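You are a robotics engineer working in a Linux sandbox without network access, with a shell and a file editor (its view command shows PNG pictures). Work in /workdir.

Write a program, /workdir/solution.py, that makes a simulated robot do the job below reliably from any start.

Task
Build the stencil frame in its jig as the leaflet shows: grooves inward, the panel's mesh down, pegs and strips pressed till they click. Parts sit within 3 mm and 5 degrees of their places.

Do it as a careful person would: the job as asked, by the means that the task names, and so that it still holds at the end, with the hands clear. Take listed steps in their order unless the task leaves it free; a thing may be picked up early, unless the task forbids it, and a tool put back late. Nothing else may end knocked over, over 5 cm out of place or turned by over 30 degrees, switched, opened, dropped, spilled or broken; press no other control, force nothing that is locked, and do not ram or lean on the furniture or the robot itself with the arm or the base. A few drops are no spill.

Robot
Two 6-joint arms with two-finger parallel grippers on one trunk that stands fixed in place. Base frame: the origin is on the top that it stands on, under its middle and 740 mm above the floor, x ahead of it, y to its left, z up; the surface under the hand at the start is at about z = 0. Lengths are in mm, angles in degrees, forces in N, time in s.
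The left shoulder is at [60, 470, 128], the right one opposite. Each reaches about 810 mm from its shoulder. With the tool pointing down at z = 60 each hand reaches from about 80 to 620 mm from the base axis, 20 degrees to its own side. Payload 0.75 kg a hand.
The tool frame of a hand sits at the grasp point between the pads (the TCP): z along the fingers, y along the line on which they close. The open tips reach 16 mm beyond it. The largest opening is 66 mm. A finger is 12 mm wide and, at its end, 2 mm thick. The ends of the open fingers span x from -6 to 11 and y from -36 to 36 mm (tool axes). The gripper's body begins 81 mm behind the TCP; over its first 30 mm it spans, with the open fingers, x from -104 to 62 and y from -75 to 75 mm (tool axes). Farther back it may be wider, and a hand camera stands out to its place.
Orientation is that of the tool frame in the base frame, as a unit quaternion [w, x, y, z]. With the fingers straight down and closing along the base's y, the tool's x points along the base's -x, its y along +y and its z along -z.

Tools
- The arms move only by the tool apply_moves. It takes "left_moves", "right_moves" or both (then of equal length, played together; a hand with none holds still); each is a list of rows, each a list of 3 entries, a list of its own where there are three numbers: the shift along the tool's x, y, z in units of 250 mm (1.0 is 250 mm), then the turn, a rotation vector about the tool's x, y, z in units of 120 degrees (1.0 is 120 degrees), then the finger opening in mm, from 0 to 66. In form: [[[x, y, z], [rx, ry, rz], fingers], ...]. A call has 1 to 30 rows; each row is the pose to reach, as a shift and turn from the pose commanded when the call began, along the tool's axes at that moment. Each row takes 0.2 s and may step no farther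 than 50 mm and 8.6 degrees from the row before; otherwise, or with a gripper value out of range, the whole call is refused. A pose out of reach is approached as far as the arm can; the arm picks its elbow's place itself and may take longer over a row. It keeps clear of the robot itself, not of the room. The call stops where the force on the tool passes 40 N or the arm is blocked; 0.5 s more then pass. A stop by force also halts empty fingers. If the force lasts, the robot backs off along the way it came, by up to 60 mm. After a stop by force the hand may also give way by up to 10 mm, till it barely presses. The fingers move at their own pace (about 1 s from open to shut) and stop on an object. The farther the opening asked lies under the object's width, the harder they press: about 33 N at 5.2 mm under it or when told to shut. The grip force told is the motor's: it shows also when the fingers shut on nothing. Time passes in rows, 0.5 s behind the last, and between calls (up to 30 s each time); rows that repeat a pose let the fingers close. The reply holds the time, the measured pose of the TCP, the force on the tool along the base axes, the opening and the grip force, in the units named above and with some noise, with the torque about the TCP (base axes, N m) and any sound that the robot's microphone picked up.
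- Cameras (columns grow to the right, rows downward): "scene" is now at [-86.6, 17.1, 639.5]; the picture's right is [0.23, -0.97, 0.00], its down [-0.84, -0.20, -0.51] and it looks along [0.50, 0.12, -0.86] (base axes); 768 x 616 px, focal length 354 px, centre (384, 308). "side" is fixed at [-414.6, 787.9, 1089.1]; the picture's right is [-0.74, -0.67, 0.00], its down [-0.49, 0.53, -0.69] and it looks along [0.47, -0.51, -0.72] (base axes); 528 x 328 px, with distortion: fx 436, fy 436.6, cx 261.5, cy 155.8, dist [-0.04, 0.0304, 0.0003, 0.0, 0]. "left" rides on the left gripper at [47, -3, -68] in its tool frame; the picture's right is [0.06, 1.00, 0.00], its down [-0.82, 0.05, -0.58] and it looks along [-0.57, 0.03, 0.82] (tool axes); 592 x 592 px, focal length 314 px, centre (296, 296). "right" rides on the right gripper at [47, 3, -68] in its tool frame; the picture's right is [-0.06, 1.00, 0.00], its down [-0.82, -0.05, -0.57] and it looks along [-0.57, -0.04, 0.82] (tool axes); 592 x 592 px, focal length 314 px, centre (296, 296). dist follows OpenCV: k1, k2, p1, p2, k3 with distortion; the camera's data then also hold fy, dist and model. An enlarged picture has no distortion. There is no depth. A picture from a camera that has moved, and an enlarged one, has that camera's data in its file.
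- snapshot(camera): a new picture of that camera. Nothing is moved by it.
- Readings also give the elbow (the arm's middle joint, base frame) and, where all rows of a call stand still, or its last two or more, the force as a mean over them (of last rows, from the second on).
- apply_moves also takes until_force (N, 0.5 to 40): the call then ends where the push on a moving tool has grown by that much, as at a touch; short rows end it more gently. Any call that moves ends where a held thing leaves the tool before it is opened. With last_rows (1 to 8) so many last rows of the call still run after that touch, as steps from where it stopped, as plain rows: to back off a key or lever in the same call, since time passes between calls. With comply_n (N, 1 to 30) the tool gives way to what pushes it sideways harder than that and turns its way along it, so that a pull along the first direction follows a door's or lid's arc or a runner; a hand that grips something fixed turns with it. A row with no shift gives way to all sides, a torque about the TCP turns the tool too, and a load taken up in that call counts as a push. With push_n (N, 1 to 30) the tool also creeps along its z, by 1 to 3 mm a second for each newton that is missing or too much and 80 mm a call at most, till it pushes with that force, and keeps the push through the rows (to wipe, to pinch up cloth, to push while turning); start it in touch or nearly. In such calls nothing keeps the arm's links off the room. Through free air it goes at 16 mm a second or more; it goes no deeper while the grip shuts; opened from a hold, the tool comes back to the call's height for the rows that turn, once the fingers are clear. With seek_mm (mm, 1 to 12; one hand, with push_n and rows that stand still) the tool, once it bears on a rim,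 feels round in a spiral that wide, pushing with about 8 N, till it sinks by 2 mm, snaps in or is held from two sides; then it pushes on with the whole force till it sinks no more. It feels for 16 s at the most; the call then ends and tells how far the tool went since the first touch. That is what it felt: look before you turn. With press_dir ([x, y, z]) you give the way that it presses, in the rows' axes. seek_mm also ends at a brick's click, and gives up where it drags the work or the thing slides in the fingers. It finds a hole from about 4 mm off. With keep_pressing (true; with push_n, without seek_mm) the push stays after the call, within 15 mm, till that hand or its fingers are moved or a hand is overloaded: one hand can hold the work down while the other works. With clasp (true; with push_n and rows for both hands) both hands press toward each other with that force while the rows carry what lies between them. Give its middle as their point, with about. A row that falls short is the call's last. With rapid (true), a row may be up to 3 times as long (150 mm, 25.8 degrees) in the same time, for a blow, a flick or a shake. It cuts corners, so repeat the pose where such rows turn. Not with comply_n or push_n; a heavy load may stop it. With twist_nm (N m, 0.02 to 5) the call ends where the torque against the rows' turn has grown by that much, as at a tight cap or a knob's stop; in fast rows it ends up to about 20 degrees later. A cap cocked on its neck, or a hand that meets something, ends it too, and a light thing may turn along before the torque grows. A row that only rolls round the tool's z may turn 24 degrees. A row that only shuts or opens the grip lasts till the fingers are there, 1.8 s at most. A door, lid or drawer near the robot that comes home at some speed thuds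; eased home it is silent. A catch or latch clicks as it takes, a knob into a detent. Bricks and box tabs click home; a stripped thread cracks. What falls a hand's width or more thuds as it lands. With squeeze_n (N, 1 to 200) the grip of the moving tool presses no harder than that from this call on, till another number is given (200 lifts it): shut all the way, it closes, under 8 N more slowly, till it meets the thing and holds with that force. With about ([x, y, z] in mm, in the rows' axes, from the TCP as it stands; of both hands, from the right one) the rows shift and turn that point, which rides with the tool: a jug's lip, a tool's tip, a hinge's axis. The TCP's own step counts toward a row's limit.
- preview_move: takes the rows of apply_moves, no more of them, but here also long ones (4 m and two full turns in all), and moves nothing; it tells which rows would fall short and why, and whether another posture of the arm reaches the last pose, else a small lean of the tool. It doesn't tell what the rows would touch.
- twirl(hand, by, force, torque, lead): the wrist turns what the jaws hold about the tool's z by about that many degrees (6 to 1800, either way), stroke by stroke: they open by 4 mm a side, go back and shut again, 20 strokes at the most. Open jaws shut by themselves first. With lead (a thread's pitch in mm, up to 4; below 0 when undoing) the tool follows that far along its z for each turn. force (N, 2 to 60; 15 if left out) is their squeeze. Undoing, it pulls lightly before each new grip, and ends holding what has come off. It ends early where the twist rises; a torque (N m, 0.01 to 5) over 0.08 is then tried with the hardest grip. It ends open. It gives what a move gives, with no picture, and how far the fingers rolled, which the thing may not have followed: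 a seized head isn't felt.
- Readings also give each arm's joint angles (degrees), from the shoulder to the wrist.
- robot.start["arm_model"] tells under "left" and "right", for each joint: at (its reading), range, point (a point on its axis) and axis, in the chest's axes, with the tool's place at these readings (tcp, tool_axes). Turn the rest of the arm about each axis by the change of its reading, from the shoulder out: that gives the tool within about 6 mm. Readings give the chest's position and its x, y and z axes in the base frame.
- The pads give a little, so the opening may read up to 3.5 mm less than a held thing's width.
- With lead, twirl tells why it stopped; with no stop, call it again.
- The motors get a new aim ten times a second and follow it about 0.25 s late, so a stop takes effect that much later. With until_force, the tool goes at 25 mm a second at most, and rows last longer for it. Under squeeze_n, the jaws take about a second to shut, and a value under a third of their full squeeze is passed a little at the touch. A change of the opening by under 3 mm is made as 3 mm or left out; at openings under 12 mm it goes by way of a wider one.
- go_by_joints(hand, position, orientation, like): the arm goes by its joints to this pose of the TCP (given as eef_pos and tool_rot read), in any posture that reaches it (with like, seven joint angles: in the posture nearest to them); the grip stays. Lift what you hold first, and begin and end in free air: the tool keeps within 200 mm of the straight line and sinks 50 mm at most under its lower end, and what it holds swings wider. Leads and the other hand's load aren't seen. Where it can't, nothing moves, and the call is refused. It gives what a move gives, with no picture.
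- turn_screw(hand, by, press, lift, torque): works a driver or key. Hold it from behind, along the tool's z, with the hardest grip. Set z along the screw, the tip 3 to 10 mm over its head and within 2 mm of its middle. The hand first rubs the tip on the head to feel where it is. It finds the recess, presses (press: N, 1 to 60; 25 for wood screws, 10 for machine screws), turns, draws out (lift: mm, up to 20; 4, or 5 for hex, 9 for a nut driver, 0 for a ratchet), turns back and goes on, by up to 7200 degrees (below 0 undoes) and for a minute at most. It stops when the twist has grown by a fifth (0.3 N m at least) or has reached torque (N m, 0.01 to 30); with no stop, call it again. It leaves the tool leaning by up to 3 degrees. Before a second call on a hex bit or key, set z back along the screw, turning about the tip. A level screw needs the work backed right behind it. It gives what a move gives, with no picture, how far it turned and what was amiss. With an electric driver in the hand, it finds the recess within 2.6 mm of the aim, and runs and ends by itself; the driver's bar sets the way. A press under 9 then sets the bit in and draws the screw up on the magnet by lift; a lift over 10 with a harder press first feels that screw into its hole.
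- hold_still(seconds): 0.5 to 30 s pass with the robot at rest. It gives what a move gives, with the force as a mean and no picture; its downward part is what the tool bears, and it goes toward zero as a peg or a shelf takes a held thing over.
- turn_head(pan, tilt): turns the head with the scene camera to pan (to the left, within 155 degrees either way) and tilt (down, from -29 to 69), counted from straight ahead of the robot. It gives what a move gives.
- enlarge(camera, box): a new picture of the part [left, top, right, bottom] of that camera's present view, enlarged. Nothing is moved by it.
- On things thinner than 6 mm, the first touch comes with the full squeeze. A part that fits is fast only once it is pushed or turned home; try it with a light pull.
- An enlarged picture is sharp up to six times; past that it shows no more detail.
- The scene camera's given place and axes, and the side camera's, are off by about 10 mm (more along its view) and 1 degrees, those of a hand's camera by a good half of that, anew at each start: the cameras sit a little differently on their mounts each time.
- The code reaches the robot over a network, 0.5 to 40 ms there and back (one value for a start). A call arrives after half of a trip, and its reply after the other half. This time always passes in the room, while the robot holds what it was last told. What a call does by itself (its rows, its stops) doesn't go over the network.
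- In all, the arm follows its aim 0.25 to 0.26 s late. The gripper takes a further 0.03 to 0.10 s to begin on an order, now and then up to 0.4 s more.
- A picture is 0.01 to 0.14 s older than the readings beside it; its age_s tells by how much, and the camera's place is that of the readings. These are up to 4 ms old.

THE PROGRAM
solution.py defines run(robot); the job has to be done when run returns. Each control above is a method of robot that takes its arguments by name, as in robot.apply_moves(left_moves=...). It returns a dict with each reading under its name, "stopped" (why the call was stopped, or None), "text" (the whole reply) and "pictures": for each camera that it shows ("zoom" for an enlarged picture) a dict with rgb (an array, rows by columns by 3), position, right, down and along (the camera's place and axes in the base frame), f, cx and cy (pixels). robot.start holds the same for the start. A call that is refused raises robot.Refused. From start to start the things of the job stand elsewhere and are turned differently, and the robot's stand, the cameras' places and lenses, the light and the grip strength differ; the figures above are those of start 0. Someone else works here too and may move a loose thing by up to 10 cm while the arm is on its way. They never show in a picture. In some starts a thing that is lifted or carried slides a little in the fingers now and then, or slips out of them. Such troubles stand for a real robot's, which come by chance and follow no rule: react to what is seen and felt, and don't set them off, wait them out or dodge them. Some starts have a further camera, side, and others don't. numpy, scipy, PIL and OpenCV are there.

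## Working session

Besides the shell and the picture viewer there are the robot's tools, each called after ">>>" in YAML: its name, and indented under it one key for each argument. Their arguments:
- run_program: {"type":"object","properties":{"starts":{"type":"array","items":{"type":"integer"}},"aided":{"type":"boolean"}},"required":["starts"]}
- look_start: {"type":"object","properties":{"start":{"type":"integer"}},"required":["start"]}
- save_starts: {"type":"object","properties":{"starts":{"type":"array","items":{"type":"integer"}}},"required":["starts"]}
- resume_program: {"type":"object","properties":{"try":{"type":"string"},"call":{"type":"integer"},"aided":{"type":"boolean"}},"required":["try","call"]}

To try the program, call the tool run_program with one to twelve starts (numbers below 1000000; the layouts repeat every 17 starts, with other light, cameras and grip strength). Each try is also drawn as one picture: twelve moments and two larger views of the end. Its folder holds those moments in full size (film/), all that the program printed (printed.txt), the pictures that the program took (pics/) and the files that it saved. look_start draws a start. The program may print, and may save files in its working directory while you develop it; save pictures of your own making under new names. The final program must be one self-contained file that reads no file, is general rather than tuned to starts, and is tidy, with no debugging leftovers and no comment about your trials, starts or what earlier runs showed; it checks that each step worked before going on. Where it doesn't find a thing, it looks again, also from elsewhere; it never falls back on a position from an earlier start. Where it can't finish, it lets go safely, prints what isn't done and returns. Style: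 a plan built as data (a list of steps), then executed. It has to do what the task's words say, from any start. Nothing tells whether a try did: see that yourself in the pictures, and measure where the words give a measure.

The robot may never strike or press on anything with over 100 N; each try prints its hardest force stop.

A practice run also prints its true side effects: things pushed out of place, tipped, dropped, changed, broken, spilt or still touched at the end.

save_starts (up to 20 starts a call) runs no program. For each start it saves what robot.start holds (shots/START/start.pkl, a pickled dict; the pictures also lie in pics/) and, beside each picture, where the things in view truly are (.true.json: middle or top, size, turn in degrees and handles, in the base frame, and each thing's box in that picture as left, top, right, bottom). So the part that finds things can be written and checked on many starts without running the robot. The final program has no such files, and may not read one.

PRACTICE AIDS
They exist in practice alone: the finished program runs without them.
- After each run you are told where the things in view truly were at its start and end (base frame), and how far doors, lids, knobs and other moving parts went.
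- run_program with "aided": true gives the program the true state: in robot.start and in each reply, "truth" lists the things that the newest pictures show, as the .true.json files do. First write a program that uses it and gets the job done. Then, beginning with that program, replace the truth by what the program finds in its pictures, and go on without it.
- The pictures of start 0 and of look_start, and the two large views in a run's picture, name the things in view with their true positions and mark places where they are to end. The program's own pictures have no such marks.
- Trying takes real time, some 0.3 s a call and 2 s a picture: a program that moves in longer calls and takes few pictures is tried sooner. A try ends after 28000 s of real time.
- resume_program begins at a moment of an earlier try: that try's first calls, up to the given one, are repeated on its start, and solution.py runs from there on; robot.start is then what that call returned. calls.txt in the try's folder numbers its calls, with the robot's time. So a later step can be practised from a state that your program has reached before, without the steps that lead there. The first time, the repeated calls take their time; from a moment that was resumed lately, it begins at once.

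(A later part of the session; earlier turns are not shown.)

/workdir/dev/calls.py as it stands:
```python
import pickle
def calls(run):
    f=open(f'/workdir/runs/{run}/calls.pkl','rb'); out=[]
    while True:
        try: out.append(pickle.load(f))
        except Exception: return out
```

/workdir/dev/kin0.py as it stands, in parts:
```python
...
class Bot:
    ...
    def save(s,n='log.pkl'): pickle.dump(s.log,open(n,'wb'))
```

```bash
cd /workdir && cat src/l_cell.py src/p_job.py
```

```text
# ---------------------------------------------------------------- the robot and what it knows

IN_ITS_PLACE = {False: (3, 3, 0.2, 0.2, 0.2, 2), True: (1, 1, 4, 2, 2, 1)}      # how far off a large and a small part may be
ON_THE_LEVEL = (1, 1, 0, 0, 0, 1)       # the shifts and turns that keep a part lying flat


class Cell:
    """Both hands, the head camera and all that is known about the table."""

    def __init__(self, robot):
        self.robot = robot
        self.hands = [Hand(robot, name) for name in ('left', 'right')]
        self.parts = []
        self.phantoms = []          # parts that were not found again from close by
        self.mishaps = []           # where things went wrong
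        self.base = None            # the poses of the robot's base and of its head camera in the jig's frame
        self.head = None
        self.overview = None        # the head's latest view of the table
        self.calibrated = []
        self.jammed = False         # whether the last part would not go in
        self.inspected = False
        self.centrings = 0          # how often the finished frame has been shifted in the jig
        self.rng = np.random.default_rng(1)

    def other(self, hand):
        return self.hands[hand is self.hands[0]]

    def nearer_hand(self, point):
        return min(self.hands, key=lambda hand: norm(hand.arm.foot[:3, 3] - point))

    # -- what is where

    def lying(self, but=None):
        return [p for p in self.parts if p is not but and all(p is not h.held for h in self.hands)]

    def loose(self, kind=None):
        return [p for p in self.lying() if p.place is None and kind in (None, p.kind)]

    def seated(self, kind=None):
        return [p for p in self.parts if p.place is not None and kind in (None, p.kind)]

    def bars(self, but=None):
        return [p for p in self.seated() if p is not but and p.kind in BARS]

    def fast(self, part):
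        """Whether a part has clicked, or is held by one that has."""
        return part.place is not None and any(p.home and (p is part or part.kind not in SMALL and part.touches(p, 3)) for p in self.parts)

    def stray_bar(self, tolerance):
        """The bar that is farthest from its place, if that is too far and no peg holds it."""
        offsets = {p: off_place(p.shape, p.pose, PLACES[p.kind][p.place])[0] for p in self.bars() if not self.fast(p)}
        say('    bars', [round(float(x), 1) for x in offsets.values()])
        return max((p for p in offsets if offsets[p] > tolerance), key=offsets.get, default=None)

    def pinned(self, peg):
        """Takes note that a peg has drawn its two bars into line."""
        for bar in self.bars():
            place, hole = PLACES[bar.kind][bar.place], peg.pose[:3, 3]
            if bar.touches(peg, 3) and norm(carry(bar.pose @ inverse(place), hole) - hole) > 2:
                bar.pose = place

    def worst_offset(self):
        """The longest of the ways, on the level, from the places to the middles of their parts; a slight creep of the jig counts in."""
        crept = norm(carry(self.table, JIG.box) - JIG.box, axis=1).max()
        stands = [(ORIGIN, 1)] + [(self.table, 0.8)] * int(crept < 2.7)
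        return max([np.zeros(3)] + [(p.pose - jig @ PLACES[p.kind][p.place])[:3, 3] * (weight, weight, 0)
                                    for p in self.seated() for jig, weight in stands], key=norm)

    def unseat(self, part):
        """Counts a part as loose again, and with it those that rest on it."""
        for above in self.seated():
            if ORDER.index(above.kind) > ORDER.index(part.kind) and above.touches(part, 3) and not self.fast(above):
                self.unseat(above)
        part.place = None

    def doubt(self, part):
        """Forgets a part that may have been seen in error."""
        self.parts.remove(part)
        self.phantoms.append(part)

    def credible(self, part):
        """Whether a part is well seen, no dark patch of the robot's feet, and not where two were seen in error."""
        on_a_foot = part.kind == 'peg' and around(part.pose[:3, 3] * (1, 1, 0), [(PEDESTALS, self.base)], 4)
        return part.score > SURE[part.kind] and not on_a_foot and sum(p.kind == part.kind and part.overlaps(p) for p in self.phantoms) < 2

    def bears_out(self, seen, part):
        """Whether what has been seen can be a part."""
        return self.credible(seen) and not any(seen.overlaps(p) for p in self.lying(part))

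    def bodies(self, but=None):
        return self.scenery + [p.body for p in self.lying(but)]

    def room(self, but=None):
        return Room(self.fixed.plus(p.body for p in self.lying(but)), self.table)

    def ground(self, but=None):
        """What loose parts may lie on."""
        bodies = [p.body for p in self.lying(but) if p.place is not None or p.kind not in SMALL]
        return Terrain().plus(self.station + bodies).grown(-3)

    def mishaps_near(self, part):
        return sum(norm(point - part.pose[:3, 3]) < 20 for point in self.mishaps)

    # -- getting about

    @staticmethod
    def parked(hand):
        return hand.nominal.joints(pose(rot_z(15 * hand.side) @ DOWN, (311, 537 * hand.side, 300)))

    def beside(self, hand):
        """The other hand's forearm, gripper and load."""
        other = self.other(hand)
        elbow, wrist, tool = other.arm.chain(other.q)
        load = [(other.held.shape, tool @ inverse(other.grip))] if other.held else []
        return [(FOREARM_SHAPE, pose(least_turn(UP, wrist - elbow), elbow))] + other.gripper() + load

    def draw_back(self, hand, rest=0):
        """Takes a hand back along its fingers, as far as its joints and the tall things let it."""
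        path = np.array([hand.q, *itertools.takewhile(lambda q: joint_room(q) > -5, hand.line(hand.tool @ back(STAND_BACK), 13))])
        beside = self.room().for_arm(hand.arm, path, hand.opening)[1]
        hand.follow(path[np.cumprod(beside >= min(beside[0], 0)) > 0], rest)

    def travel(self, hand, goal, rest=0):
        """Takes a hand to a posture, clear of the table, the other hand and its load; higher if it meets something."""
        if joint_room(goal) < -3:
            raise Trouble(f'the {hand.name} arm cannot reach there')
        detours = [hand.nominal.joints(pose(rot_z(-50 * hand.side) @ DOWN, (280, 230 * hand.side, 280))), self.parked(hand)]
        for least_lift in (0, 35, 70):
            hand.make_sure()
            rows = route(hand, goal, self.room(), self.beside(hand), detours, least_lift)
            if rows is None:
                way_out = into_the_open(hand, self.room(), self.beside(hand), self.rng)
                say('    OPEN', hand.name, len(way_out))
                if not way_out or not hand.follow(way_out):
                    break
                rows = route(hand, goal, self.room(), self.beside(hand), detours, least_lift)
            if rows is None:
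                break
            if hand.follow(rows, rest) and np.abs(hand.q - goal).max() < 4:
                return hand.make_sure()
            hand.sure = False
        raise Trouble(f'the {hand.name} arm found no clear way')

    def park(self, hand):
        """Takes a hand out of the way; the other one first, if that bars it."""
        try:
            if np.abs(hand.q - self.parked(hand)).max() > 4:
                self.travel(hand, self.parked(hand))
        except Trouble:
            for each in (self.other(hand), hand):
                self.travel(each, self.parked(each))

    def outlooks(self, hand, marks, nearest, farthest, upward=0.0):
        """Postures, well over the table, whose camera has one of some marks in the middle of its view or so far up in it."""
        room, reach = self.room(), self.rng.uniform(nearest, farthest, 1500)
        tools = np.array([pose(turn(np.r_[self.rng.normal(0, 24, 2), 0]) @ rot_z(self.rng.uniform(0, 360)) @ DOWN) for _ in reach])
        cameras = tools @ hand.arm.mount
        sight = cameras[:, :3, :3] @ unit((0, -upward, 1))
        tools = shifted(tools, self.rng.choice(marks, len(reach)) - cameras[:, :3, 3] - sight * reach[:, None])
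        postures = hand.arm.joints(tools)
        good = np.flatnonzero((joint_room(postures) > 8) & (sight[:, 2] < -0.6))
        good = good[(room.for_fingers(tools[good], WIDE, 45) > 55) & (room.for_arm(hand.arm, postures[good], WIDE).min(0) > 65)
                    & (room.wider(45).clearance(carry(tools[good], PALM_SKIN)) > 40)]
        return postures[good], reach[good], -sight[good, 2]

    # -- looking over the table

    def head_picture(self):
        """An enlarged picture of the part of the head camera's view that shows the table."""
        low, high = np.clip([self.table_pixels.min(0), self.table_pixels.max(0)], 0, self.head_size)
        counts = np.ceil((high - low) / self.head_size * 3.6).astype(int)
        tile = np.ceil(self.head_size * ((high - low + 4 * counts) / counts / self.head_size).max())
        xs, ys = (np.linspace(a, b - side, n).clip(0, size - side) for a, b, side, n, size in zip(low, high, tile, counts, self.head_size))
        boxes = [np.r_[x, y, (x, y) + tile].astype(int).tolist() for y in ys for x in xs]
        return stitched([self.robot.enlarge(camera='scene', box=box)['pictures']['zoom'] for box in boxes])

    def head_view(self):
        for hand in self.hands:
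            self.park(hand)
        view = View(self.head_picture(), self.head, tint=self.head_tint)
        self.follow_jig(view)
        return view

    def stand(self, base, board, table):
        """Takes note of where the robot, the board and the table's backdrop stand in the jig's frame."""
        self.station = STATION[:2] + [(RACKS, board), (BOARD, board)]
        self.scenery = self.station[:3] + [(BACKDROP, table), (PEDESTALS, base)]
        self.fixed = Terrain().plus(self.station)
        for hand in self.hands:
            hand.arm = Arm(hand.side, base, hand.arm.errors)
        self.base, self.board, self.table = base, board, table

    def follow_jig(self, view):
        """The jig can slide on the board, and the board on the table; in the jig's frame, all else then moves."""
        jig, board, parts = self.station[:2], self.station[2:], [p.body for p in self.lying()]
        move, board_move = inverse(slid(view, jig, board + parts)), slid(view, board, jig + parts)
        for part in self.loose():
            if not JIG.covers(part.pose[:3, 3]):
                on_board = BOARD.covers(carry(inverse(self.board), part.pose[:3, 3]))
                part.pose = move @ (board_move if on_board else ORIGIN) @ part.pose
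        view.camera = self.head = move @ self.head
        self.stand(move @ self.base, move @ board_move @ self.board, move @ self.table)
        for hand in self.calibrated:
            hand.sightings = [(q, move @ camera, covariance) for q, camera, covariance in hand.sightings]
            hand.arm = calibrated(hand.arm, hand.sightings)

    def find_jig(self):
        """Takes the arms out of the view, and finds the jig and the parts."""
        for hand in self.hands:
            hand.anchor(self.parked(hand))
        for pan, tilt in ((0, 52), (0, 44), (20, 52), (-20, 52)):
            self.robot.turn_head(pan=pan, tilt=tilt)
            whole = View(self.robot.snapshot(camera='scene')['pictures']['scene'])
            self.head_size = whole.size
            self.table_pixels = whole.pixels([(x, y, 20) for x, y in ((40, 430), (200, 660), (750, 660)) for y in (y, -y)])
            picture = self.head_picture()
            station = find_station(picture)
            if station:
                break
        else:
            raise Trouble('the jig is not to be seen')
        base, camera = station
        self.head_tint = colour_cast([View(picture, camera)])
        self.head = fit_camera(View(picture, camera, tint=self.head_tint), STATION, [], 1.5)[0]
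        self.stand(base, ORIGIN, ORIGIN)
        self.survey(View(picture, self.head, tint=self.head_tint))

    def seen_again(self, part, view):
        """The pose at which a view shows a part, if that is about where it is thought to be."""
        bodies = self.bodies(part)
        if part.place is None:
            ground = self.ground(part)
            again = or_freely(rated(part.kind, part.pose, [view], bodies, 2, ground), part.pose, [view], bodies, 2, ground)
        else:
            again = rated(part.kind, part.pose, [view], bodies, 2, sigma=IN_ITS_PLACE[part.kind in SMALL])
        say('    there', part.kind, part.place, again.score, gap(part.pose, again.pose))
        return again.pose if again.score > 0.8 * SURE[part.kind] and norm(gap(again.pose, part.pose)[:3]) < 5.5 else None

    def open_places(self, kind):
        """The places for a kind of part that are empty and ready for it."""
        ready = all(len(self.seated(k)) == KIT[k] for k in MADE_BY[kind])
        return [i for i in range(KIT[kind]) if ready and all(p.place != i for p in self.seated(kind))]

    def take_in(self, part):
        """Adds a part that has been found; as seated, if it lies in a place."""
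        for index, turned in itertools.product(self.open_places(part.kind), alike(part.kind)):
            place = PLACES[part.kind][index] @ turned
            aside, height = off_place(part.shape, part.pose, place)
            if part.pose[2, 2] > 0.996 and (aside < 4.5 and height < 10 if part.kind in SMALL else aside < 2.5 and height < 3.5):
                part.place = index
                part.pose = nudged(place, gap(place, part.pose) * ((1, 1, 1, 0, 0, 0) if part.kind in SMALL else ON_THE_LEVEL))
                break
        self.parts.append(part)

    def seek(self, view, kinds):
        """Adds the parts of some kinds that a view shows in their places or elsewhere."""
        for kind, index in [(k, i) for k in kinds if k in SMALL for i in self.open_places(k)]:
            part = rated(kind, shifted(PLACES[kind][index], 3 * UP), [view], self.bodies(), 3, sigma=IN_ITS_PLACE[True])
            if part.score > 0.45 and sum(p.kind == kind for p in self.parts) < KIT[kind] and not any(map(part.overlaps, self.parts)):
                self.take_in(part)
        for part in sorted(search(view, kinds, self.parts, self.ground(), self.scenery, self.credible), key=lambda p: ORDER.index(p.kind)):
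            self.take_in(part)

    def survey(self, view):
        """Keeps the parts that a view of the whole table still shows, and seeks the others in it. A stray bar is to be laid anew."""
        self.overview = view
        unsure = self.loose() + [p for p in self.seated() if p.kind not in SMALL and not self.fast(p)]
        for part, at in [(p, self.seen_again(p, view)) for p in unsure]:
            if at is None:
                self.unseat(part)
                self.parts.remove(part)
            elif part.place is not None:
                part.pose = nudged(part.pose, gap(part.pose, at) * ON_THE_LEVEL)
        if bar := self.stray_bar(1.3 if self.jammed else 2.6):
            self.unseat(bar)
        self.jammed = False
        for kinds in (BARS + ('panel',), ('strip',), ('peg',)):
            self.seek(view, kinds)
        say('  survey', len(self.seated()), [(p.kind, p.pose[:3, 3].round().astype(int).tolist(), round(float(p.score), 2)) for p in self.loose()])

    def examine(self, hand, part):
        """Looks at a doubtful part from three sides, and keeps it as they show it or forgets it. Tells whether it is there."""
        postures = self.outlooks(hand, [part.pose[:3, 3]], 165, 215, 0.3)[0]
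        views, hand.asked = [], WIDE
        self.park(self.other(hand))
        for index in spread_out((hand.arm.tool(postures) @ hand.arm.mount)[:, :3, 3], 0, 3):
            self.travel(hand, postures[index], 3)
            views.append(hand.picture())
        self.sight(hand, views, 3)
        bodies, ground, fits = self.bodies(part), self.ground(part), [Part(part.kind, part.pose)]
        for i, view in enumerate(views, 1):
            ending_with_it = views[i:] + views[:i]
            seen = best_of(part.kind, [part.pose] + other_lies(part, view, bodies), ending_with_it, bodies, ground)
            fits.append(or_freely(seen, seen.pose, ending_with_it, bodies, 4, ground))
        seen = max(fits, key=lambda fit: fit.score)
        say('  examine', part.kind, part.pose[:3, 3], gap(part.pose, seen.pose), [round(float(f.score), 2) for f in fits], views and show(fit_pose(part.shape, seen.pose, views, bodies, .3, [.01] * 6)[1]))
        if self.bears_out(seen, part):
            part.pose = seen.pose
        else:
            self.doubt(part)
        return part in self.parts

    def look_around(self, kind):
        """Seeks a part with the hands' cameras, from over every stretch of the table; first where something last went wrong."""
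        spots = carry(self.base, [(x, y, 10) for x in (110, 270, 430, 590) for y in np.linspace(-550, 550, 7)])
        last, known = self.mishaps[-1] if self.mishaps else np.zeros(3), len(self.parts)
        for spot in spots[np.argsort(norm(spots - last, axis=1))]:
            hand = self.nearer_hand(spot)
            postures, _, steepness = self.outlooks(hand, [spot], 230, 290, 0.4)
            if len(postures):
                self.park(self.other(hand))
                hand.asked = WIDE
                self.travel(hand, postures[np.argmin(np.abs(postures - hand.q).max(1) / 400 - steepness)], 3)
                view = hand.picture()
                self.sight(hand, [view], 3)
                self.seek(view, [kind])
                say('  around', spot, len(self.loose(kind)))
                if any([part.place is not None or self.examine(hand, part) for part in self.parts[known:]]):
                    return
        raise Trouble(f'a {kind} is nowhere to be seen')

    # -- calibration

    def calibration_postures(self, hand, count):
        """Postures, as unlike each other as can be, from which the camera sees the jig; the first from afar."""
        marks = np.array([(0, 0, 30), (-hand.side * 110, 70, 30), (-hand.side * 110, -70, 30), (hand.side * 90, 0, 30)])
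        postures, reach, steepness = self.outlooks(hand, marks, 190, 340)
        chosen = list(postures[spread_out(postures / (20, 20, 30, 35, 25, 70), np.argmax(reach + 400 * steepness), count)])
        ordered = [chosen.pop(0)]
        while chosen:
            ordered.append(chosen.pop(np.abs(chosen - ordered[-1]).max(1).argmin()))
        return ordered

    def sight(self, hand, views, reach, afresh=False):
        """Adds what some views show of the station to the hand's calibration, and corrects the views by it."""
        others = [p.body for p in self.lying()]
        for view in views:
            fits = [fit_camera(view, self.station, others, reach)]
            if afresh and support(fits[0][2]) < 0.55:
                view.camera = aimed(view)
                for wider in (2 * reach, reach):
                    fits.append(fit_camera(view, self.station, others, wider))
                    view.camera = fits[-1][0]
            camera, covariance, traces = max(fits, key=lambda fit: support(fit[2]))
            if support(traces) > 0.42 and sum(t.count for t in traces) > 40:
                hand.sightings.append((view.posture, camera, covariance))
        if hand.sightings:
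            hand.arm = calibrated(hand.arm, hand.sightings)
        for view in views:
            view.camera = hand.arm.tool(view.posture) @ hand.arm.mount

    def calibrate(self, hand):
        """Measures how an arm and its camera are really built."""
        views, hand.sightings = [], []
        hand.gauge_mount()
        for q in self.calibration_postures(hand, 9):
            self.travel(hand, q)
            views.append(hand.picture())
        for reach in (8, 6, 4, 2):
            afresh, hand.sightings = len(hand.sightings) < 6, []
            self.sight(hand, views, 8 if afresh else reach, afresh)
            say('  calibrated', hand.name, len(hand.sightings))
        if len(hand.sightings) < 6:
            hand.arm = Arm(hand.side, self.base)
            raise Trouble(f'the {hand.name} camera cannot make out the jig')
        hand.tint = colour_cast(views)
        self.calibrated.append(hand)
        if len(self.calibrated) == 2:
            self.stand_between_the_arms()
        self.park(hand)

    def stand_between_the_arms(self):
        """The two calibrated arms tell better than the head camera where the robot stands."""
        left, right = (hand.arm.foot[:3, 3] for hand in self.hands)
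        facing = least_turn(Y, (left - right) * (1, 1, 0))
        self.stand(pose(facing, ((left + right) / 2 - facing @ (SHOULDER * X)) * (1, 1, 0)), self.board, self.table)
        for hand in self.hands:
            hand.arm = calibrated(hand.arm, hand.sightings)
# ---------------------------------------------------------------- the job

Step = collections.namedtuple('Step', 'name action done')
PATIENCE = 14       # how often a step is begun before the job is given up
TOLERANCE = 3.0     # how far from its place a part may end


def free_hands(cell):
    """After a trouble: empties both hands and takes them out of the way."""
    for hand in cell.hands:
        part, hand.held, hand.learnt = hand.held, None, np.zeros((2, 6))
        if part:
            hand.set_fingers(0, 4)
            if hand.opening > 2:
                hand.held, hand.width = part, hand.opening
            else:
                cell.parts.remove(part)
                cell.mishaps.append(hand.tool[:3, 3] * (1, 1, 0))
    for hand in sorted(cell.hands, key=lambda h: h.held is not None):
        if hand.held:
            with contextlib.suppress(Trouble):
                watch_held(cell, hand)
            set_down(cell, hand)
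        elif cell.room().for_travel(hand, hand.q[None], cell.beside(hand)).min() < 15:
            cell.draw_back(hand)
        cell.park(hand)


def inspect(cell):
    """With both hands clear, measures the frame and looks whether everything is still in it; the pegs hardly show from the head."""
    view = cell.head_view()
    gauge_frame(cell, view)
    say('  gauged', cell.worst_offset(), [p.pose[:2, 3] - PLACES[p.kind][p.place][:2, 3] for p in cell.seated('peg') + cell.seated('panel')])
    for part in cell.seated():
        if part.kind != 'peg' and cell.seen_again(part, view) is None:
            print(f'A {part.kind} cannot be made out in its place.')
    cell.inspected = True


def build_plan(cell):
    """The steps in the leaflet's order, each with the test of whether it is done."""
    plan = [Step('find the jig and the parts', cell.find_jig, lambda: cell.base is not None)]
    plan += [Step(f'calibrate the {hand.name} arm', functools.partial(cell.calibrate, hand), lambda h=hand: h in cell.calibrated)
             for hand in cell.hands]
    for kind, count in KIT.items():
        for number in range(1, count + 1):
            plan.append(Step(f'seat {kind} {number}', functools.partial(fit_part, cell, kind),
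                             lambda k=kind, n=number: len(cell.seated(k)) >= n))
            if kind in SMALL:
                plan.append(Step(f'press {kind} {number} till it clicks', functools.partial(press_part, cell, kind),
                                 lambda k=kind, n=number: sum(p.home for p in cell.seated(k)) >= n))
    return plan + [Step('clear the hands and look the frame over', functools.partial(inspect, cell), lambda: cell.inspected),
                   Step('centre the frame in the jig', functools.partial(centre_frame, cell),
                        lambda: cell.inspected and norm(cell.worst_offset()) < min(1.8 + 0.4 * cell.centrings, TOLERANCE))]


def execute(cell, plan):
    """Always does the first step that isn't done; after a trouble it first frees the hands and looks again."""
    begun, troubled = collections.Counter(), False
    while (step := next((s for s in plan if not s.done()), None)) and begun[step] < PATIENCE:
        try:
            if troubled:
                free_hands(cell)
                cell.survey(cell.head_view())
                troubled = False
            else:
                say('STEP', step.name, cell.robot.n, cell.robot.clock)
                begun[step] += 1
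                step.action()
        except Exception as trouble:
            print(f'{step.name}: {trouble}')
            say('TROUBLE', step.name, trouble, cell.robot.n, blame(trouble))
            begun[step] += troubled
            troubled = cell.base is not None


def run(robot):
    cell = Cell(robot)
    plan = build_plan(cell)
    execute(cell, plan)
    undone = [step.name for step in plan if not step.done()]
    for _ in range(3 if undone and cell.base is not None else 0):
        with contextlib.suppress(Trouble, robot.Refused):
            free_hands(cell)
            break
    print('Not done: ' + '; '.join(undone) if undone else 'The frame is built.')
```

```bash
cd /workdir && cat src/j_room.py src/f_terrain.py src/b_shape.py
```

```text
# ---------------------------------------------------------------- keeping clear

FINGER = make_fingers(0).skin(3)
FINGER = np.vstack([FINGER[FINGER[:, 2] > -12], make_fingers(0).skin(9)])
FINGER = FINGER[FINGER[:, 1] >= 0]
PALM_SKIN = PALM.skin(22)
ARM_RADIUS = 45
FOREARM_SHAPE = Shape([drum(0, 0, ARM_RADIUS, -30, FOREARM + 30)], step=50)
MARGIN = 25     # the room that a hand keeps on its ways
SKIM = 13       # how high a load is carried over what stands on the table
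DROOP = 0.15    # and how much higher for each mm that it stands out from the fingers


def finger_points(opening):
    one = FINGER + (0, opening / 2, 0)
    return np.vstack([one, one * (1, -1, 1)])


def forearm_points(arm, postures):
    elbow, wrist, _ = arm.chain(postures)
    return wrist[:, None] + (elbow - wrist)[:, None] * np.linspace(0, 1, 6)[:, None]


def distance_from(bodies, points):
    """How far each row of points stays from some bodies."""
    flat = points.reshape(-1, 3)
    return np.min([shape.distance(carry(inverse(at), flat)) for shape, at in bodies], 0).reshape(points.shape[:2]).min(1, initial=np.inf)


def apart(tools, opening, bodies):
    """How far the fingers and the palm, at each of some tool poses, stay from some bodies."""
    out = np.full((2, len(tools)), np.inf)
    for shape, at in bodies:
        local = inverse(at) @ tools
        near = np.flatnonzero(shape.distance(carry(local, np.array([[0, 0, -107]]))[:, 0]) < 215)
        for row, points in zip(out, (finger_points(opening), PALM_SKIN)):
            if len(near):
                distance = shape.distance(carry(local[near], points).reshape(-1, 3)).reshape(len(near), -1).min(1)
                row[near] = np.minimum(row[near], distance)
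    return out


class Room:
    """The terrain and the tall things around it, with the margins that the parts of an arm keep from them."""

    def __init__(self, terrain, table):
        self.terrain, self.backdrop = terrain, [(BACKDROP, table)]

    def posts(self, arm):
        """The tall things, with the robot's body where an arm's calibration has it."""
        return self.backdrop + [(shape, arm.foot @ pose(at=-SHOULDER * (1, arm.side, 1)) @ at) for shape, at in BODY]

    @functools.lru_cache(maxsize=8)
    def wider(self, margin):
        return self.terrain.grown(margin)

    def for_fingers(self, tools, opening, margin):
        return self.wider(margin).clearance(carry(tools, finger_points(opening)))

    def for_arm(self, arm, postures, opening):
        """For each posture, the height to spare under the palm and the forearm, and the room beside the tall things."""
        tools, forearm = arm.tool(postures), forearm_points(arm, postures)
        under = np.minimum(self.wider(12).clearance(carry(tools, PALM_SKIN)), self.wider(ARM_RADIUS).clearance(forearm) - ARM_RADIUS)
        as_read = Arm(arm.side).tool(postures)      # the robot keeps clear of itself by its readings
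        beside = [*apart(tools, opening, self.backdrop), *apart(as_read, opening, BODY), distance_from(self.posts(arm), forearm) - ARM_RADIUS]
        return np.array([under, np.min(beside, 0) - 6])

    def for_travel(self, hand, postures, bodies=()):
        """The same for a whole hand and its load, and beside some more bodies."""
        tools = hand.arm.tool(postures)
        opening = max(hand.opening, hand.asked)
        beside = apart(tools, opening, bodies).min(0)
        if bodies:
            beside = np.minimum(beside, distance_from(bodies, forearm_points(hand.arm, postures)) - ARM_RADIUS)
        rooms = [self.for_arm(hand.arm, postures, opening), (self.for_fingers(tools, opening, 12), beside)]
        if hand.held:
            skin = carry(inverse(hand.grip), hand.held.shape.skin(10))
            load = carry(tools, skin)
            droop = DROOP * np.maximum(norm(skin, axis=1) - 30, 0)
            rooms.append((self.wider(12).clearance(load - np.outer(droop, UP)), distance_from([*self.posts(hand.arm), *bodies], load)))
        return np.min(rooms, 0)


def rows_through(arm, postures, pace=1.0):
    """Rows along straight ways, in joint angles, from posture to posture; gentle at both ends."""
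    postures = np.array(postures)
    fine = np.vstack([np.linspace(a, b, 25)[:-1] for a, b in zip(postures, postures[1:])] + [postures[-1:]])
    tools = arm.tool(fine)
    steps = gap(tools[:-1], tools[1:])
    cost = np.max([norm(steps[:, :3], axis=1) / 40, norm(steps[:, 3:], axis=1) / 7, np.abs(np.diff(fine, axis=0)).max(1) / 12], 0)
    length = np.r_[0, np.cumsum(cost / pace + 1e-9)]
    pitch = np.r_[0.5, np.ones(max(math.ceil(length[-1] - 1.3), 0)), 0.55, 0.25]
    marks = np.cumsum(pitch) / pitch.sum() * length[-1]
    return np.array([np.interp(marks, length, joint) for joint in fine.T]).T


def raised(arm, q, height, drawn_in):
    """A posture whose tool is higher and nearer to the shoulder; by the shoulder alone if need be."""
    tool = arm.tool(q)
    straight = arm.joints(shifted(tool, height * UP + drawn_in * unit((arm.foot - tool)[:3, 3] * (1, 1, 0))))
    if joint_room(straight) > 2 and np.abs(straight - q).max() < 70:
        return straight
    return np.maximum(q - (0, height / 7, 0, 0, 0, 0), np.minimum(q, JOINT_RANGE[0]))


def withdrawn(arm, q, distance):
    """A posture whose tool is drawn back along its fingers, if there is one."""
    behind = arm.joints(arm.tool(q) @ back(distance))
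    return behind if joint_room(behind) > 0 and np.abs(behind - q).max() < 70 else q


def moved(first, second):
    """How far tools move over the table; a degree of turn counts as a millimetre."""
    steps = gap(first, second)
    return norm(steps[:, :2], axis=1) + norm(steps[:, 3:], axis=1)


def skimming(hand, goal, room):
    """The way to a posture, no higher over the table than need be; a load that slips has not far to fall."""
    fine = np.vstack([hand.q, rows_through(hand.arm, [hand.q, goal], 0.3)])
    tools = hand.arm.tool(fine)
    gone = np.r_[0, np.cumsum(moved(tools[:-1], tools[1:]))]
    needed = tools[:, 2, 3] + SKIM + 4 - room.for_travel(hand, fine)[0]
    heights = (needed - 0.4 * np.abs(gone - gone[:, None])).max(1)
    heights = np.maximum(heights, np.interp(gone, gone[[0, -1]] + (0, 1e-6), tools[[0, -1], 2, 3]))
    low = hand.arm.joints(shifted(tools, np.outer(heights - tools[:, 2, 3], UP)))
    return [hand.q, *low, goal] if joint_room(low).min() > -1 and np.abs(low - fine).max() < 60 else None


def ways_to(hand, goal, room, detours, least_lift):
    """Ways to a posture, the plainest first: the postures to pass, the room to keep under and beside the hand, and the pace."""
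    low = hand.held and not least_lift and skimming(hand, goal, room)
    if low:
        yield low, (SKIM, MARGIN), 0.55
    lifts = [lift for lift in ((0, 0), (35, 0), (70, 0), (40, 60), (120, 0), (90, 120), (190, 0), (190, 120)) if lift[0] >= least_lift]
    for margin, via, drawn_back, lift in itertools.product((MARGIN, MARGIN / 2, MARGIN / 5), [[]] + [[q] for q in detours], (0, 80), lifts):
        first, last = (withdrawn(hand.arm, q, drawn_back) for q in (hand.q, goal))
        yield [hand.q, first] + [raised(hand.arm, q, *lift) for q in [first, *via, last]] + [last, goal], (margin, margin), 0.8 if hand.held else 1


def route(hand, goal, room, bodies, detours, least_lift):
    """Rows that take a hand to a posture clear of everything, or None. From a tight end it has to go straight up."""
    ends = np.array([hand.q, goal])
    spares = np.minimum(room.for_travel(hand, ends, bodies) - 3, 8).T[..., None]
    for postures, margins, pace in ways_to(hand, goal, room, detours, least_lift):
        checked = rows_through(hand.arm, postures, 0.4)
        tools, wanted = hand.arm.tool(checked), np.outer(margins, np.ones(len(checked)))
        for end, spare in zip(hand.arm.tool(ends), spares):
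            aside, away = moved(end, tools), norm(tools[:, :3, 3] - end[:3, 3], axis=1)
            wanted = np.min([wanted, spare + 2 * aside, np.maximum(spare, 0) + away * margins[1] / 150], 0)
            wanted[0, (aside < 5) & (tools[:, 2, 3] > end[2, 3] - 1)] = -np.inf
        if (room.for_travel(hand, checked, bodies) >= wanted).all():
            return rows_through(hand.arm, postures, pace)
    return None


def into_the_open(hand, room, bodies, rng):
    """Small steps that take a hand out of a tight corner, each to where there is more room both under and beside it."""
    path = [hand.q]
    for _ in range(12):
        steps = rng.normal(0, 1, (300, 6)) * (1, 1, 1.5, 3, 3, 3) * (np.arange(300) > 0)[:, None]
        spare = np.minimum(room.for_travel(hand, path[-1] + steps, bodies), MARGIN + 5)
        allowed = (spare >= spare[:, :1]).all(0) & (joint_room(path[-1] + steps) >= min(joint_room(path[-1]), 0))
        gains = np.where(allowed, (spare - spare[:, :1]).sum(0) - norm(steps, axis=1) / 3, 0)
        if gains.max() < 1:
            break
        path.append(path[-1] + steps[gains.argmax()])
    return path[1:]
# ---------------------------------------------------------------- what stands on the table

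class Terrain:
    """The height of everything on the table, for each square millimetre of the jig's frame."""

    CORNER, CELLS = np.array([-900, -560]), np.array([1800, 980])

    def __init__(self, height=None):
        self.height = np.zeros(self.CELLS, np.float32) if height is None else height

    def _column(self, solid, at):
        """The cells under a solid, and its top over each; NaN beside it."""
        corners = carry(at, solid.corners)[:, :2] - self.CORNER
        low = np.clip(np.floor(corners.min(0)), 0, self.CELLS).astype(int)
        high = np.clip(np.ceil(corners.max(0)), 0, self.CELLS).astype(int)
        x, y = np.ogrid[low[0]:high[0], low[1]:high[1]]
        x, y = x + self.CORNER[0] + 0.5, y + self.CORNER[1] + 0.5
        top, bottom = np.inf, -np.inf
        for a, b, c, d in solid.planes @ inverse(at):
            level = -(a * x + b * y + d) / math.copysign(max(abs(c), 1e-6), c)
            top, bottom = (np.minimum(top, level), bottom) if math.copysign(1, c) > 0 else (top, np.maximum(bottom, level))
        return self.height[low[0]:high[0], low[1]:high[1]], np.where(top >= bottom, top, np.nan)

    def plus(self, bodies):
        """This terrain with more shapes, each at its pose, on it."""
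        out = Terrain(self.height.copy())
        for shape, at in bodies:
            for solid in shape.solids:
                cells, top = out._column(solid, at)
                np.fmax(cells, top, out=cells, casting='unsafe')
            for hollow in shape.hollows if at[2, 2] > 0.9 else ():
                cells, top = out._column(hollow, at)
                cells[~np.isnan(top)] = carry(at, hollow.corners)[:, 2].min()
        return out

    def grown(self, margin):
        """This terrain with everything so much wider to all sides; narrower for a margin below 0."""
        size = 2 * abs(margin) + 1
        form = cv2.getStructuringElement(cv2.MORPH_ELLIPSE if size < 10 else cv2.MORPH_RECT, (size, size))
        return Terrain((cv2.dilate if margin > 0 else cv2.erode)(self.height, form))

    def clearance(self, points):
        """How high the nearest of some points, or of each row of points, is over the terrain."""
        x = np.clip(points[..., 0] - self.CORNER[0], 0, self.CELLS[0] - 1).astype(np.intp)
        y = np.clip(points[..., 1] - self.CORNER[1], 0, self.CELLS[1] - 1).astype(np.intp)
        return (points[..., 2] - self.height[x, y]).min(-1)

    def dropped(self, shape, at, way, reach):
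        """The pose nearest to a given one, along a way, at which a shape comes to lie on the terrain."""
        steps = np.arange(-reach, reach, 0.5 if reach < 20 else 1.0)
        touching = self.clearance(carry(at, shape.skin(5)) + steps[:, None, None] * way) < 0
        landings = steps[1:][touching[1:] & ~touching[:-1]]
        return shifted(at, way * min(landings, key=abs, default=0))

    def tipped(self, shape, at):
        """A pose, tilted as the shape would be if it were laid on the terrain there."""
        for _ in range(2):
            points = carry(at, shape.skin(5))
            arms = np.c_[np.ones(len(points)), (points - at[:3, 3])[:, :2]]
            _, a, b = linprog((1, 0, 0), -arms, self.clearance(points[:, None]), bounds=[(None, None), (-0.25, 0.25), (-0.25, 0.25)]).x
            at = nudged(at, np.degrees([0, 0, 0, b, -a, 0]))
        return at

    def under(self, view, pixels, height):
        """The points that some pixels show, if their middle is so high over the terrain."""
        levels = np.arange(90.0, -1, -1)
        over = self.clearance(view.on_level(pixels.mean(0), levels[:, None])[:, None])
        return view.on_level(pixels, levels[np.argmax(over <= height)])
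# ---------------------------------------------------------------- solid models

class Solid:
    """A convex body between two outlines that have equally many corners."""

    def __init__(self, low, high, bevel=0.0, edged=True):
        low, high = np.array(low, float), np.array(high, float)
        self.corners = np.vstack([low, high])
        self.bevel = bevel
        planes = ConvexHull(self.corners).equations
        self.planes = planes[np.unique(planes.round(5) + 0.0, axis=0, return_index=True)[1]]
        self.wires = [(o[i - 1], o[i]) for o in (low, high) for i in range(len(o))] + list(zip(low, high))
        self.edges = self.wires if edged else []


def outline(x0, x1, y0, y1, z):
    return [(x0, y0, z), (x1, y0, z), (x1, y1, z), (x0, y1, z)]


def block(x0, x1, y0, y1, z0, z1, **how):
    return Solid(outline(x0, x1, y0, y1, z0), outline(x0, x1, y0, y1, z1), **how)


def drum(x, y, radius, z0, z1, top_radius=None):
    ring = np.array([(math.cos(a), math.sin(a), 0) for a in np.arange(12) * math.pi / 6])
    return Solid(ring * radius + (x, y, z0), ring * (top_radius or radius) + (x, y, z1), edged=False)


def rim(x, y, z, radius, up, outward=1, bevel=0.0, count=40):
    """Edge samples of a circular rim; up and outward tell on which sides of it the air is."""
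    a = np.arange(count) * 2 * math.pi / count
    out = np.c_[np.cos(a), np.sin(a), 0 * a]
    air = unit(out * outward + up * UP)
    centre = out * radius + (x, y, z) - air * bevel * math.sqrt(2)
    return np.c_[centre, np.cross(UP, out), air, np.tile([math.sqrt(.5), bevel, 0], (count, 1))]


def flank(radius, z0, z1, count=10):
    """Edge samples of the two outlines of a cylinder about the z axis."""
    return np.array([(0, 0, z, 0, 0, 1, 0, 0, 0, 1, radius, side)
                     for side in (1, -1) for z in np.linspace(z0, z1, count)])


class Shape:
    """A union of solids, less some hollows, with samples along its edges.

    An edge sample is a row: point, tangent, direction into the air, cosine of
    half the angle that the material fills, radius of the rounding, side.
    """

    def __init__(self, solids, hollows=(), round_edges=(), colour=None, step=2.0, motley=()):
        self.solids, self.hollows, self.colour = list(solids), list(hollows), colour
        self.motley = list(motley)      # those of the solids that may show any colour
        most = max(len(s.planes) for s in self.solids)
        self.planes = np.array([np.resize(s.planes, (most, 4)) for s in self.solids])
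        corners = np.vstack([s.corners for s in self.solids])
        self.low, self.high = corners.min(0), corners.max(0)
        self.centre, self.radius = (self.low + self.high) / 2, norm(self.high - self.low) / 2
        self.box = np.array(list(itertools.product(*zip(self.low, self.high))))
        self.corners = corners
        self.edges = np.vstack([self._straight_edges(step)] + list(round_edges))

    def _filled(self, points):
        def within(solids):
            return np.any([(points @ s.planes[:, :3].T + s.planes[:, 3]).max(-1) < 1e-6 for s in solids], axis=0)
        return within(self.solids) & ~within(self.hollows) if self.hollows else within(self.solids)

    def _straight_edges(self, step):
        rows = []
        for solid in self.solids + self.hollows:
            for a, b in solid.edges:
                length = norm(b - a) - 2 * solid.bevel - 1.0
                count = int(length / step + 0.37) + 1
                if length > 0.5:
                    along = ((np.arange(count) + 0.5) / count - 0.5) * length
                    rows += [np.r_[(a + b) / 2 + s * unit(b - a), unit(b - a), solid.bevel] for s in along]
        if not rows:
            return np.zeros((0, 12))
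        rows = np.array(rows)
        point, tangent, bevel = rows[:, :3], rows[:, 3:6], rows[:, 6]
        u = unit(np.cross(tangent, np.eye(3)[np.abs(tangent).argmin(1)]))
        a = (np.arange(24) + 0.5) * math.pi / 12
        ring = u[:, None] * np.cos(a)[:, None] + np.cross(tangent, u)[:, None] * np.sin(a)[:, None]
        filled = self._filled(point[:, None] + 0.1 * ring)
        share = filled.sum(1)
        air = -unit((ring * filled[..., None]).sum(1))
        rows = np.c_[point - air * bevel[:, None] * math.sqrt(2), tangent, air,
                     np.cos(share * math.pi / 24), bevel, 0 * bevel]
        rows = rows[(share > 1) & (share < 23) & (np.abs(share - 12) > 1)]
        return rows[np.sort(np.unique(rows[:, :3].round(2), axis=0, return_index=True)[1])]

    def looking_like(self, colour):
        """The solids that may show a colour."""
        return self.solids if colour and colour == self.colour else self.motley

    @functools.lru_cache(maxsize=None)
    def skin(self, step):
        """Points along all edges of the solids, about a step apart."""
        points = np.vstack([np.linspace(a, b, int(norm(b - a) / step) + 2) for s in self.solids for a, b in s.wires])
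        return points[np.unique(np.floor(points / (0.5 * step) + 0.31), axis=0, return_index=True)[1]]

    def distance(self, points):
        """A lower bound of each point's distance from the shape; below 0 inside."""
        return (self.planes[..., :3] @ points.T + self.planes[..., 3:]).max(1).min(0)

    def covers(self, point):
        """Whether a point lies over the shape's box."""
        return ((self.low < point) & (point < self.high))[:2].all()

    def hides(self, points, eye, grow):
        """Which points the shape, grown by so many mm, hides from the eye."""
        start = self.planes[..., :3] @ points.T + self.planes[..., 3:] - grow
        end = (self.planes[..., :3] @ eye + self.planes[..., 3] - grow)[..., None]
        cut = start / np.where(np.abs(start - end) < 1e-9, 1e-9, start - end)
        enter = np.where(start > 0, np.where(end > 0, 2, cut), 0).max(1)
        leave = np.where((end > 0) & (start <= 0), cut, 1).min(1)
        return (enter < leave).any(0)
```

```bash
cd /workdir && sed -n '450,475p' runs/040_start185/calls.txt | cut -c1-140 | tr '\n' ';'; ls runs/040_start185/pics | grep png | sed -n 55,85p | tr '\n' ' '; ls runs/040_start185/film
```

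```text
450 771.7 s apply_moves;451 772.8 s apply_moves;452 774.2 s apply_moves;453 775.9 s apply_moves;454 776.0 s snapshot;455 781.6 s apply_moves;456 783.1 s apply_moves;457 783.9 s go_by_joints;458 788.5 s apply_moves;459 788.6 s enlarge;460 788.6 s enlarge;461 788.7 s enlarge;462 788.7 s enlarge;463 788.8 s enlarge;464 788.8 s enlarge;465 788.9 s enlarge;466 788.9 s enlarge;467 790.0 s enlarge;468 790.0 s enlarge;469 790.1 s enlarge;470 790.1 s enlarge;471 790.2 s enlarge;472 790.2 s enlarge;473 790.3 s enlarge;474 790.3 s enlarge;475 795.9 s apply_moves;1032_left.png 1034_left.png 1037_right.png 1041_left.png 1044_right.png 1047_left.png 1050_right.png 1052_right.png 1054_right.png 1056_right.png 1058_zoom.png 1059_zoom.png 1060_zoom.png 1061_zoom.png 1062_zoom.png 1063_zoom.png 1064_zoom.png 1065_zoom.png 1066_zoom.png 1067_zoom.png 1068_zoom.png 1069_zoom.png 1070_zoom.png 1071_zoom.png 1072_zoom.png 1073_zoom.png 1075_left.png 1077_left.png 1079_left.png 107_left.png 1081_left.png 00_0s.png
01_62s.png
02_155s.png
03_248s.png
04_382s.png
05_593s.png
06_913s.png
07_1127s.png
08_1392s.png
09_1715s.png
10_2343s.png
11_2669s.png
```

```bash
cd /workdir && ls runs/040_start185/pics | grep -E '^4[4-9][0-9]_.*png' | tr '\n' ' '; python3 - <<'E'
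from PIL import Image
import glob
d='runs/040_start185/pics/'
fs=sorted(glob.glob(d+'4[4-9][0-9]_left.png')+glob.glob(d+'4[4-9][0-9]_right.png'))[:6]
print(fs)
W=500
im=Image.new('RGB',(W*3,W*2))
for i,f in enumerate(fs): im.paste(Image.open(f).resize((W,W)),(W*(i%3),W*(i//3)))
im.save('pics/m.png')
E
```

```text
441_right.png 442_left.png 446_right.png 447_left.png 454_left.png 455_right.png 463_left.png 464_zoom.png 494_left.png ['runs/040_start185/pics/441_right.png', 'runs/040_start185/pics/442_left.png', 'runs/040_start185/pics/446_right.png', 'runs/040_start185/pics/447_left.png', 'runs/040_start185/pics/454_left.png', 'runs/040_start185/pics/455_right.png']
```

View /workdir/pics/m.png

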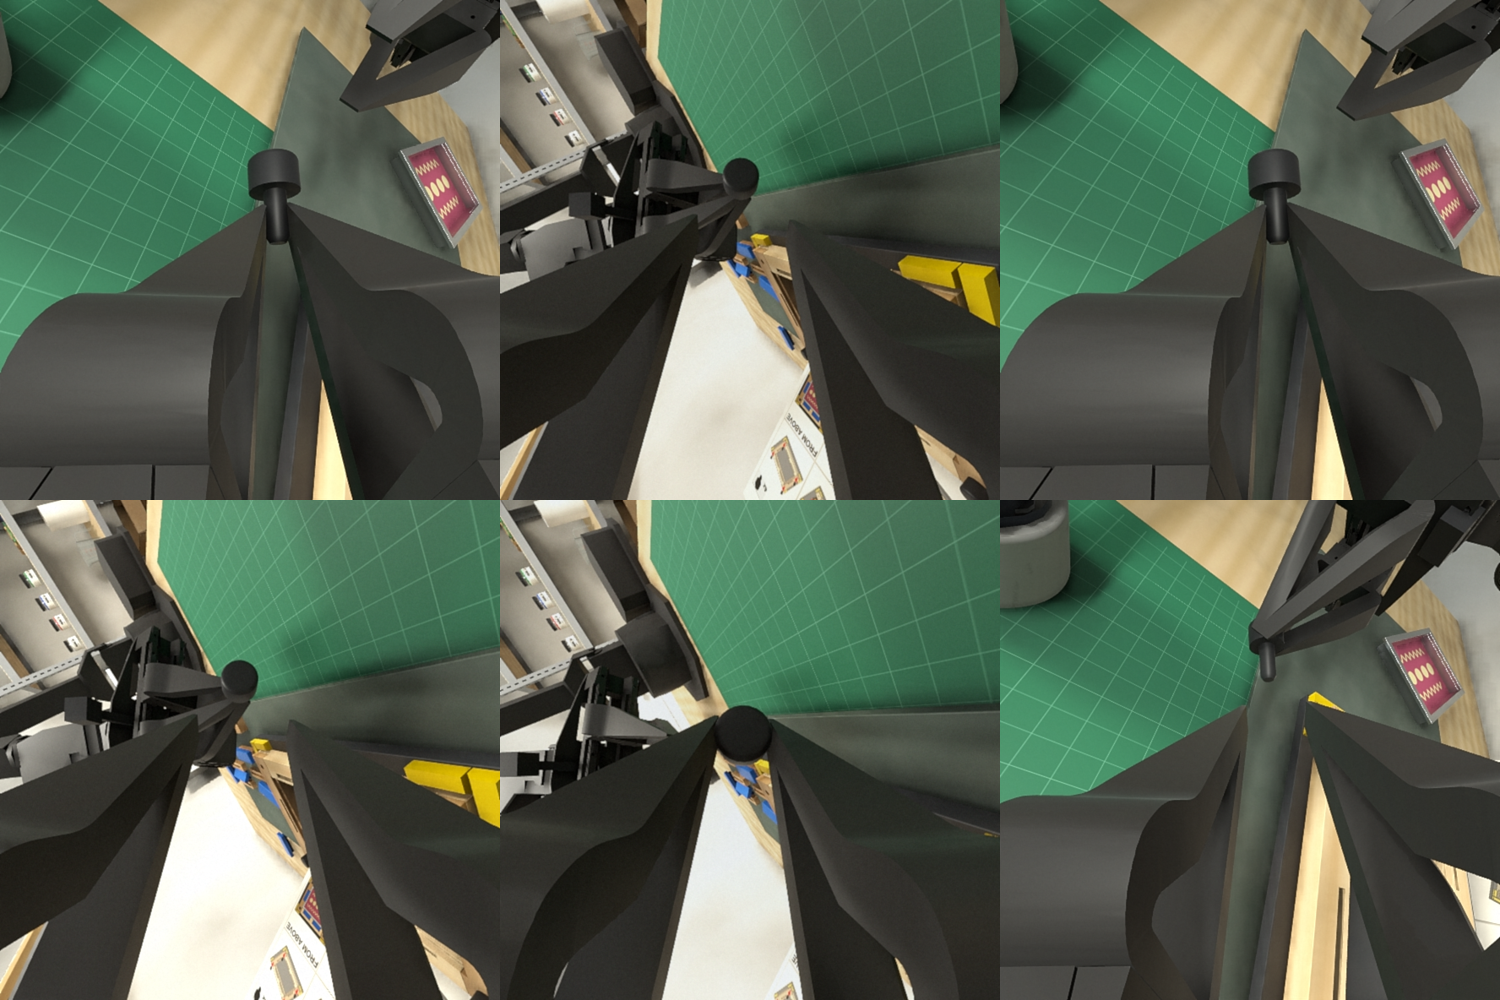

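```bash
cd /workdir && ls runs/040_start185/pics | grep -E '^[5-6][0-9][0-9]_.*png' | sed 's/.png//' | tr '\n' ' ' | cut -c1-900; cat dev/replay.py | head -50
```

```text
502_left 507_zoom 508_zoom 509_zoom 510_zoom 511_zoom 512_zoom 513_zoom 514_zoom 515_zoom 516_zoom 517_zoom 518_zoom 519_zoom 520_zoom 521_zoom 522_zoom 524_right 527_left 530_right 534_left 536_left 538_left 541_right 543_right 546_left 549_right 552_left 554_left 558_right 561_left 564_right 567_left 570_right 572_right 575_left 577_left 580_right 584_left 587_right 590_left 593_right 595_right 597_right 599_right 601_zoom 602_zoom 603_zoom 604_zoom 605_zoom 606_zoom 607_zoom 608_zoom 609_zoom 610_zoom 611_zoom 612_zoom 613_zoom 614_zoom 615_zoom 616_zoom 618_left 620_left 622_left 624_left 626_left 629_left 632_right 634_right 637_left 640_right 643_left 645_left 650_right 654_left 657_right 660_left 663_right 665_right 668_left 670_left 673_right 676_left 679_right 682_left 686_right 688_right 690_right 692_right 694_zoom 695_zoom 696_zoom 697_zoom 698_zoom 699_zoom 
"""replay(run, n): runs the try's solution.py on the recorded replies till call n (or the end); gives its globals and frames."""
import sys,glob,os,json,pickle,cv2,numpy as np; sys.path.insert(0,'/workdir/dev')
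from calls import calls
class Halt(BaseException): pass
def replay(run,n=10**9,verbose=False,patch=None):
    C=calls(run); files=[f for f in sorted(glob.glob(f'/workdir/runs/{run}/pics/*.png'),key=lambda f:int(os.path.basename(f).split('_')[0])) if int(os.path.basename(f).split('_')[0])>0]
    src=open(f'/workdir/runs/{run}/solution.py').read().replace('run = _wrap(run)','')
    G={'__name__':'sol'}; exec(compile(src,f'/workdir/runs/{run}/solution.py','exec'),G)
    G['say']=(lambda *a:print(*[round(float(x),2) if isinstance(x,(float,np.floating)) else x for x in a])) if verbose else lambda *a:None
    G['show']=lambda *a:''; G['keep']=lambda *a:''
    if patch: patch(G)
    class R:
        Refused=RuntimeError; start=C[0][2]; i=0; n=0; k=0; clock=0
        def __getattr__(s,name):
            def call(**kw):
                if s.n>=n or s.i+1>=len(C): raise Halt
                s.i+=1; nm,kw0,rep=C[s.i]
                if nm!=name: print('DIVERGED at',s.i,nm,name); raise Halt
                if isinstance(rep,str): raise RuntimeError(rep)
                s.n+=1
                for cam,p in rep['pictures'].items():
                    while not files[s.k].endswith(f'_{cam}.png'): s.k+=1
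                    p['rgb']=cv2.imread(files[s.k])[...,::-1].copy(); p['file']=files[s.k]; s.k+=1
                return rep
            return call
    F={}
    try: G['run'](R())
    except BaseException as e:
        if not isinstance(e,Halt): print('raised',repr(e))
        tb=e.__traceback__
        while tb: F[tb.tb_frame.f_code.co_name]=tb.tb_frame.f_locals; tb=tb.tb_next
    return G,F
```

```bash
cd /workdir && python3 - <<'E'
from PIL import Image
import glob,json
d='runs/040_start185/pics/'
fs=[d+n+'.png' for n in '494_left 502_left 524_right 527_left 530_right 534_left'.split()]
W=500
im=Image.new('RGB',(W*3,W*2))
for i,f in enumerate(fs):
    im.paste(Image.open(f).resize((W,W)),(W*(i%3),W*(i//3)))
    j=json.load(open(f[:-3]+'json')); print({k:j[k] for k in j if k in('position','along','clock')})
im.save('pics/m.png')
E
sed -n '444,460p' runs/040_start185/calls.txt
```

```text
{'position': [406.7, 158.6, 164.5], 'along': [0.4864, -0.3393, -0.8052]}
{'position': [406.6, 159.3, 132.3], 'along': [0.473, -0.3334, -0.8156]}
{'position': [398.6, -46.0, 229.8], 'along': [0.4844, 0.0724, -0.8718]}
{'position': [423.3, 193.4, 248.7], 'along': [0.4408, -0.0581, -0.8957]}
{'position': [274.1, -26.3, 263.7], 'along': [0.3803, 0.058, -0.9231]}
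{'position': [292.2, 191.4, 296.8], 'along': [0.3302, -0.0133, -0.9439]}
444 762.5 s apply_moves
445 763.2 s apply_moves
446 767.4 s apply_moves
447 767.5 s snapshot
448 769.0 s apply_moves
449 770.1 s apply_moves
450 771.7 s apply_moves
451 772.8 s apply_moves
452 774.2 s apply_moves
453 775.9 s apply_moves
454 776.0 s snapshot
455 781.6 s apply_moves
456 783.1 s apply_moves
457 783.9 s go_by_joints
458 788.5 s apply_moves
459 788.6 s enlarge
460 788.6 s enlarge
```

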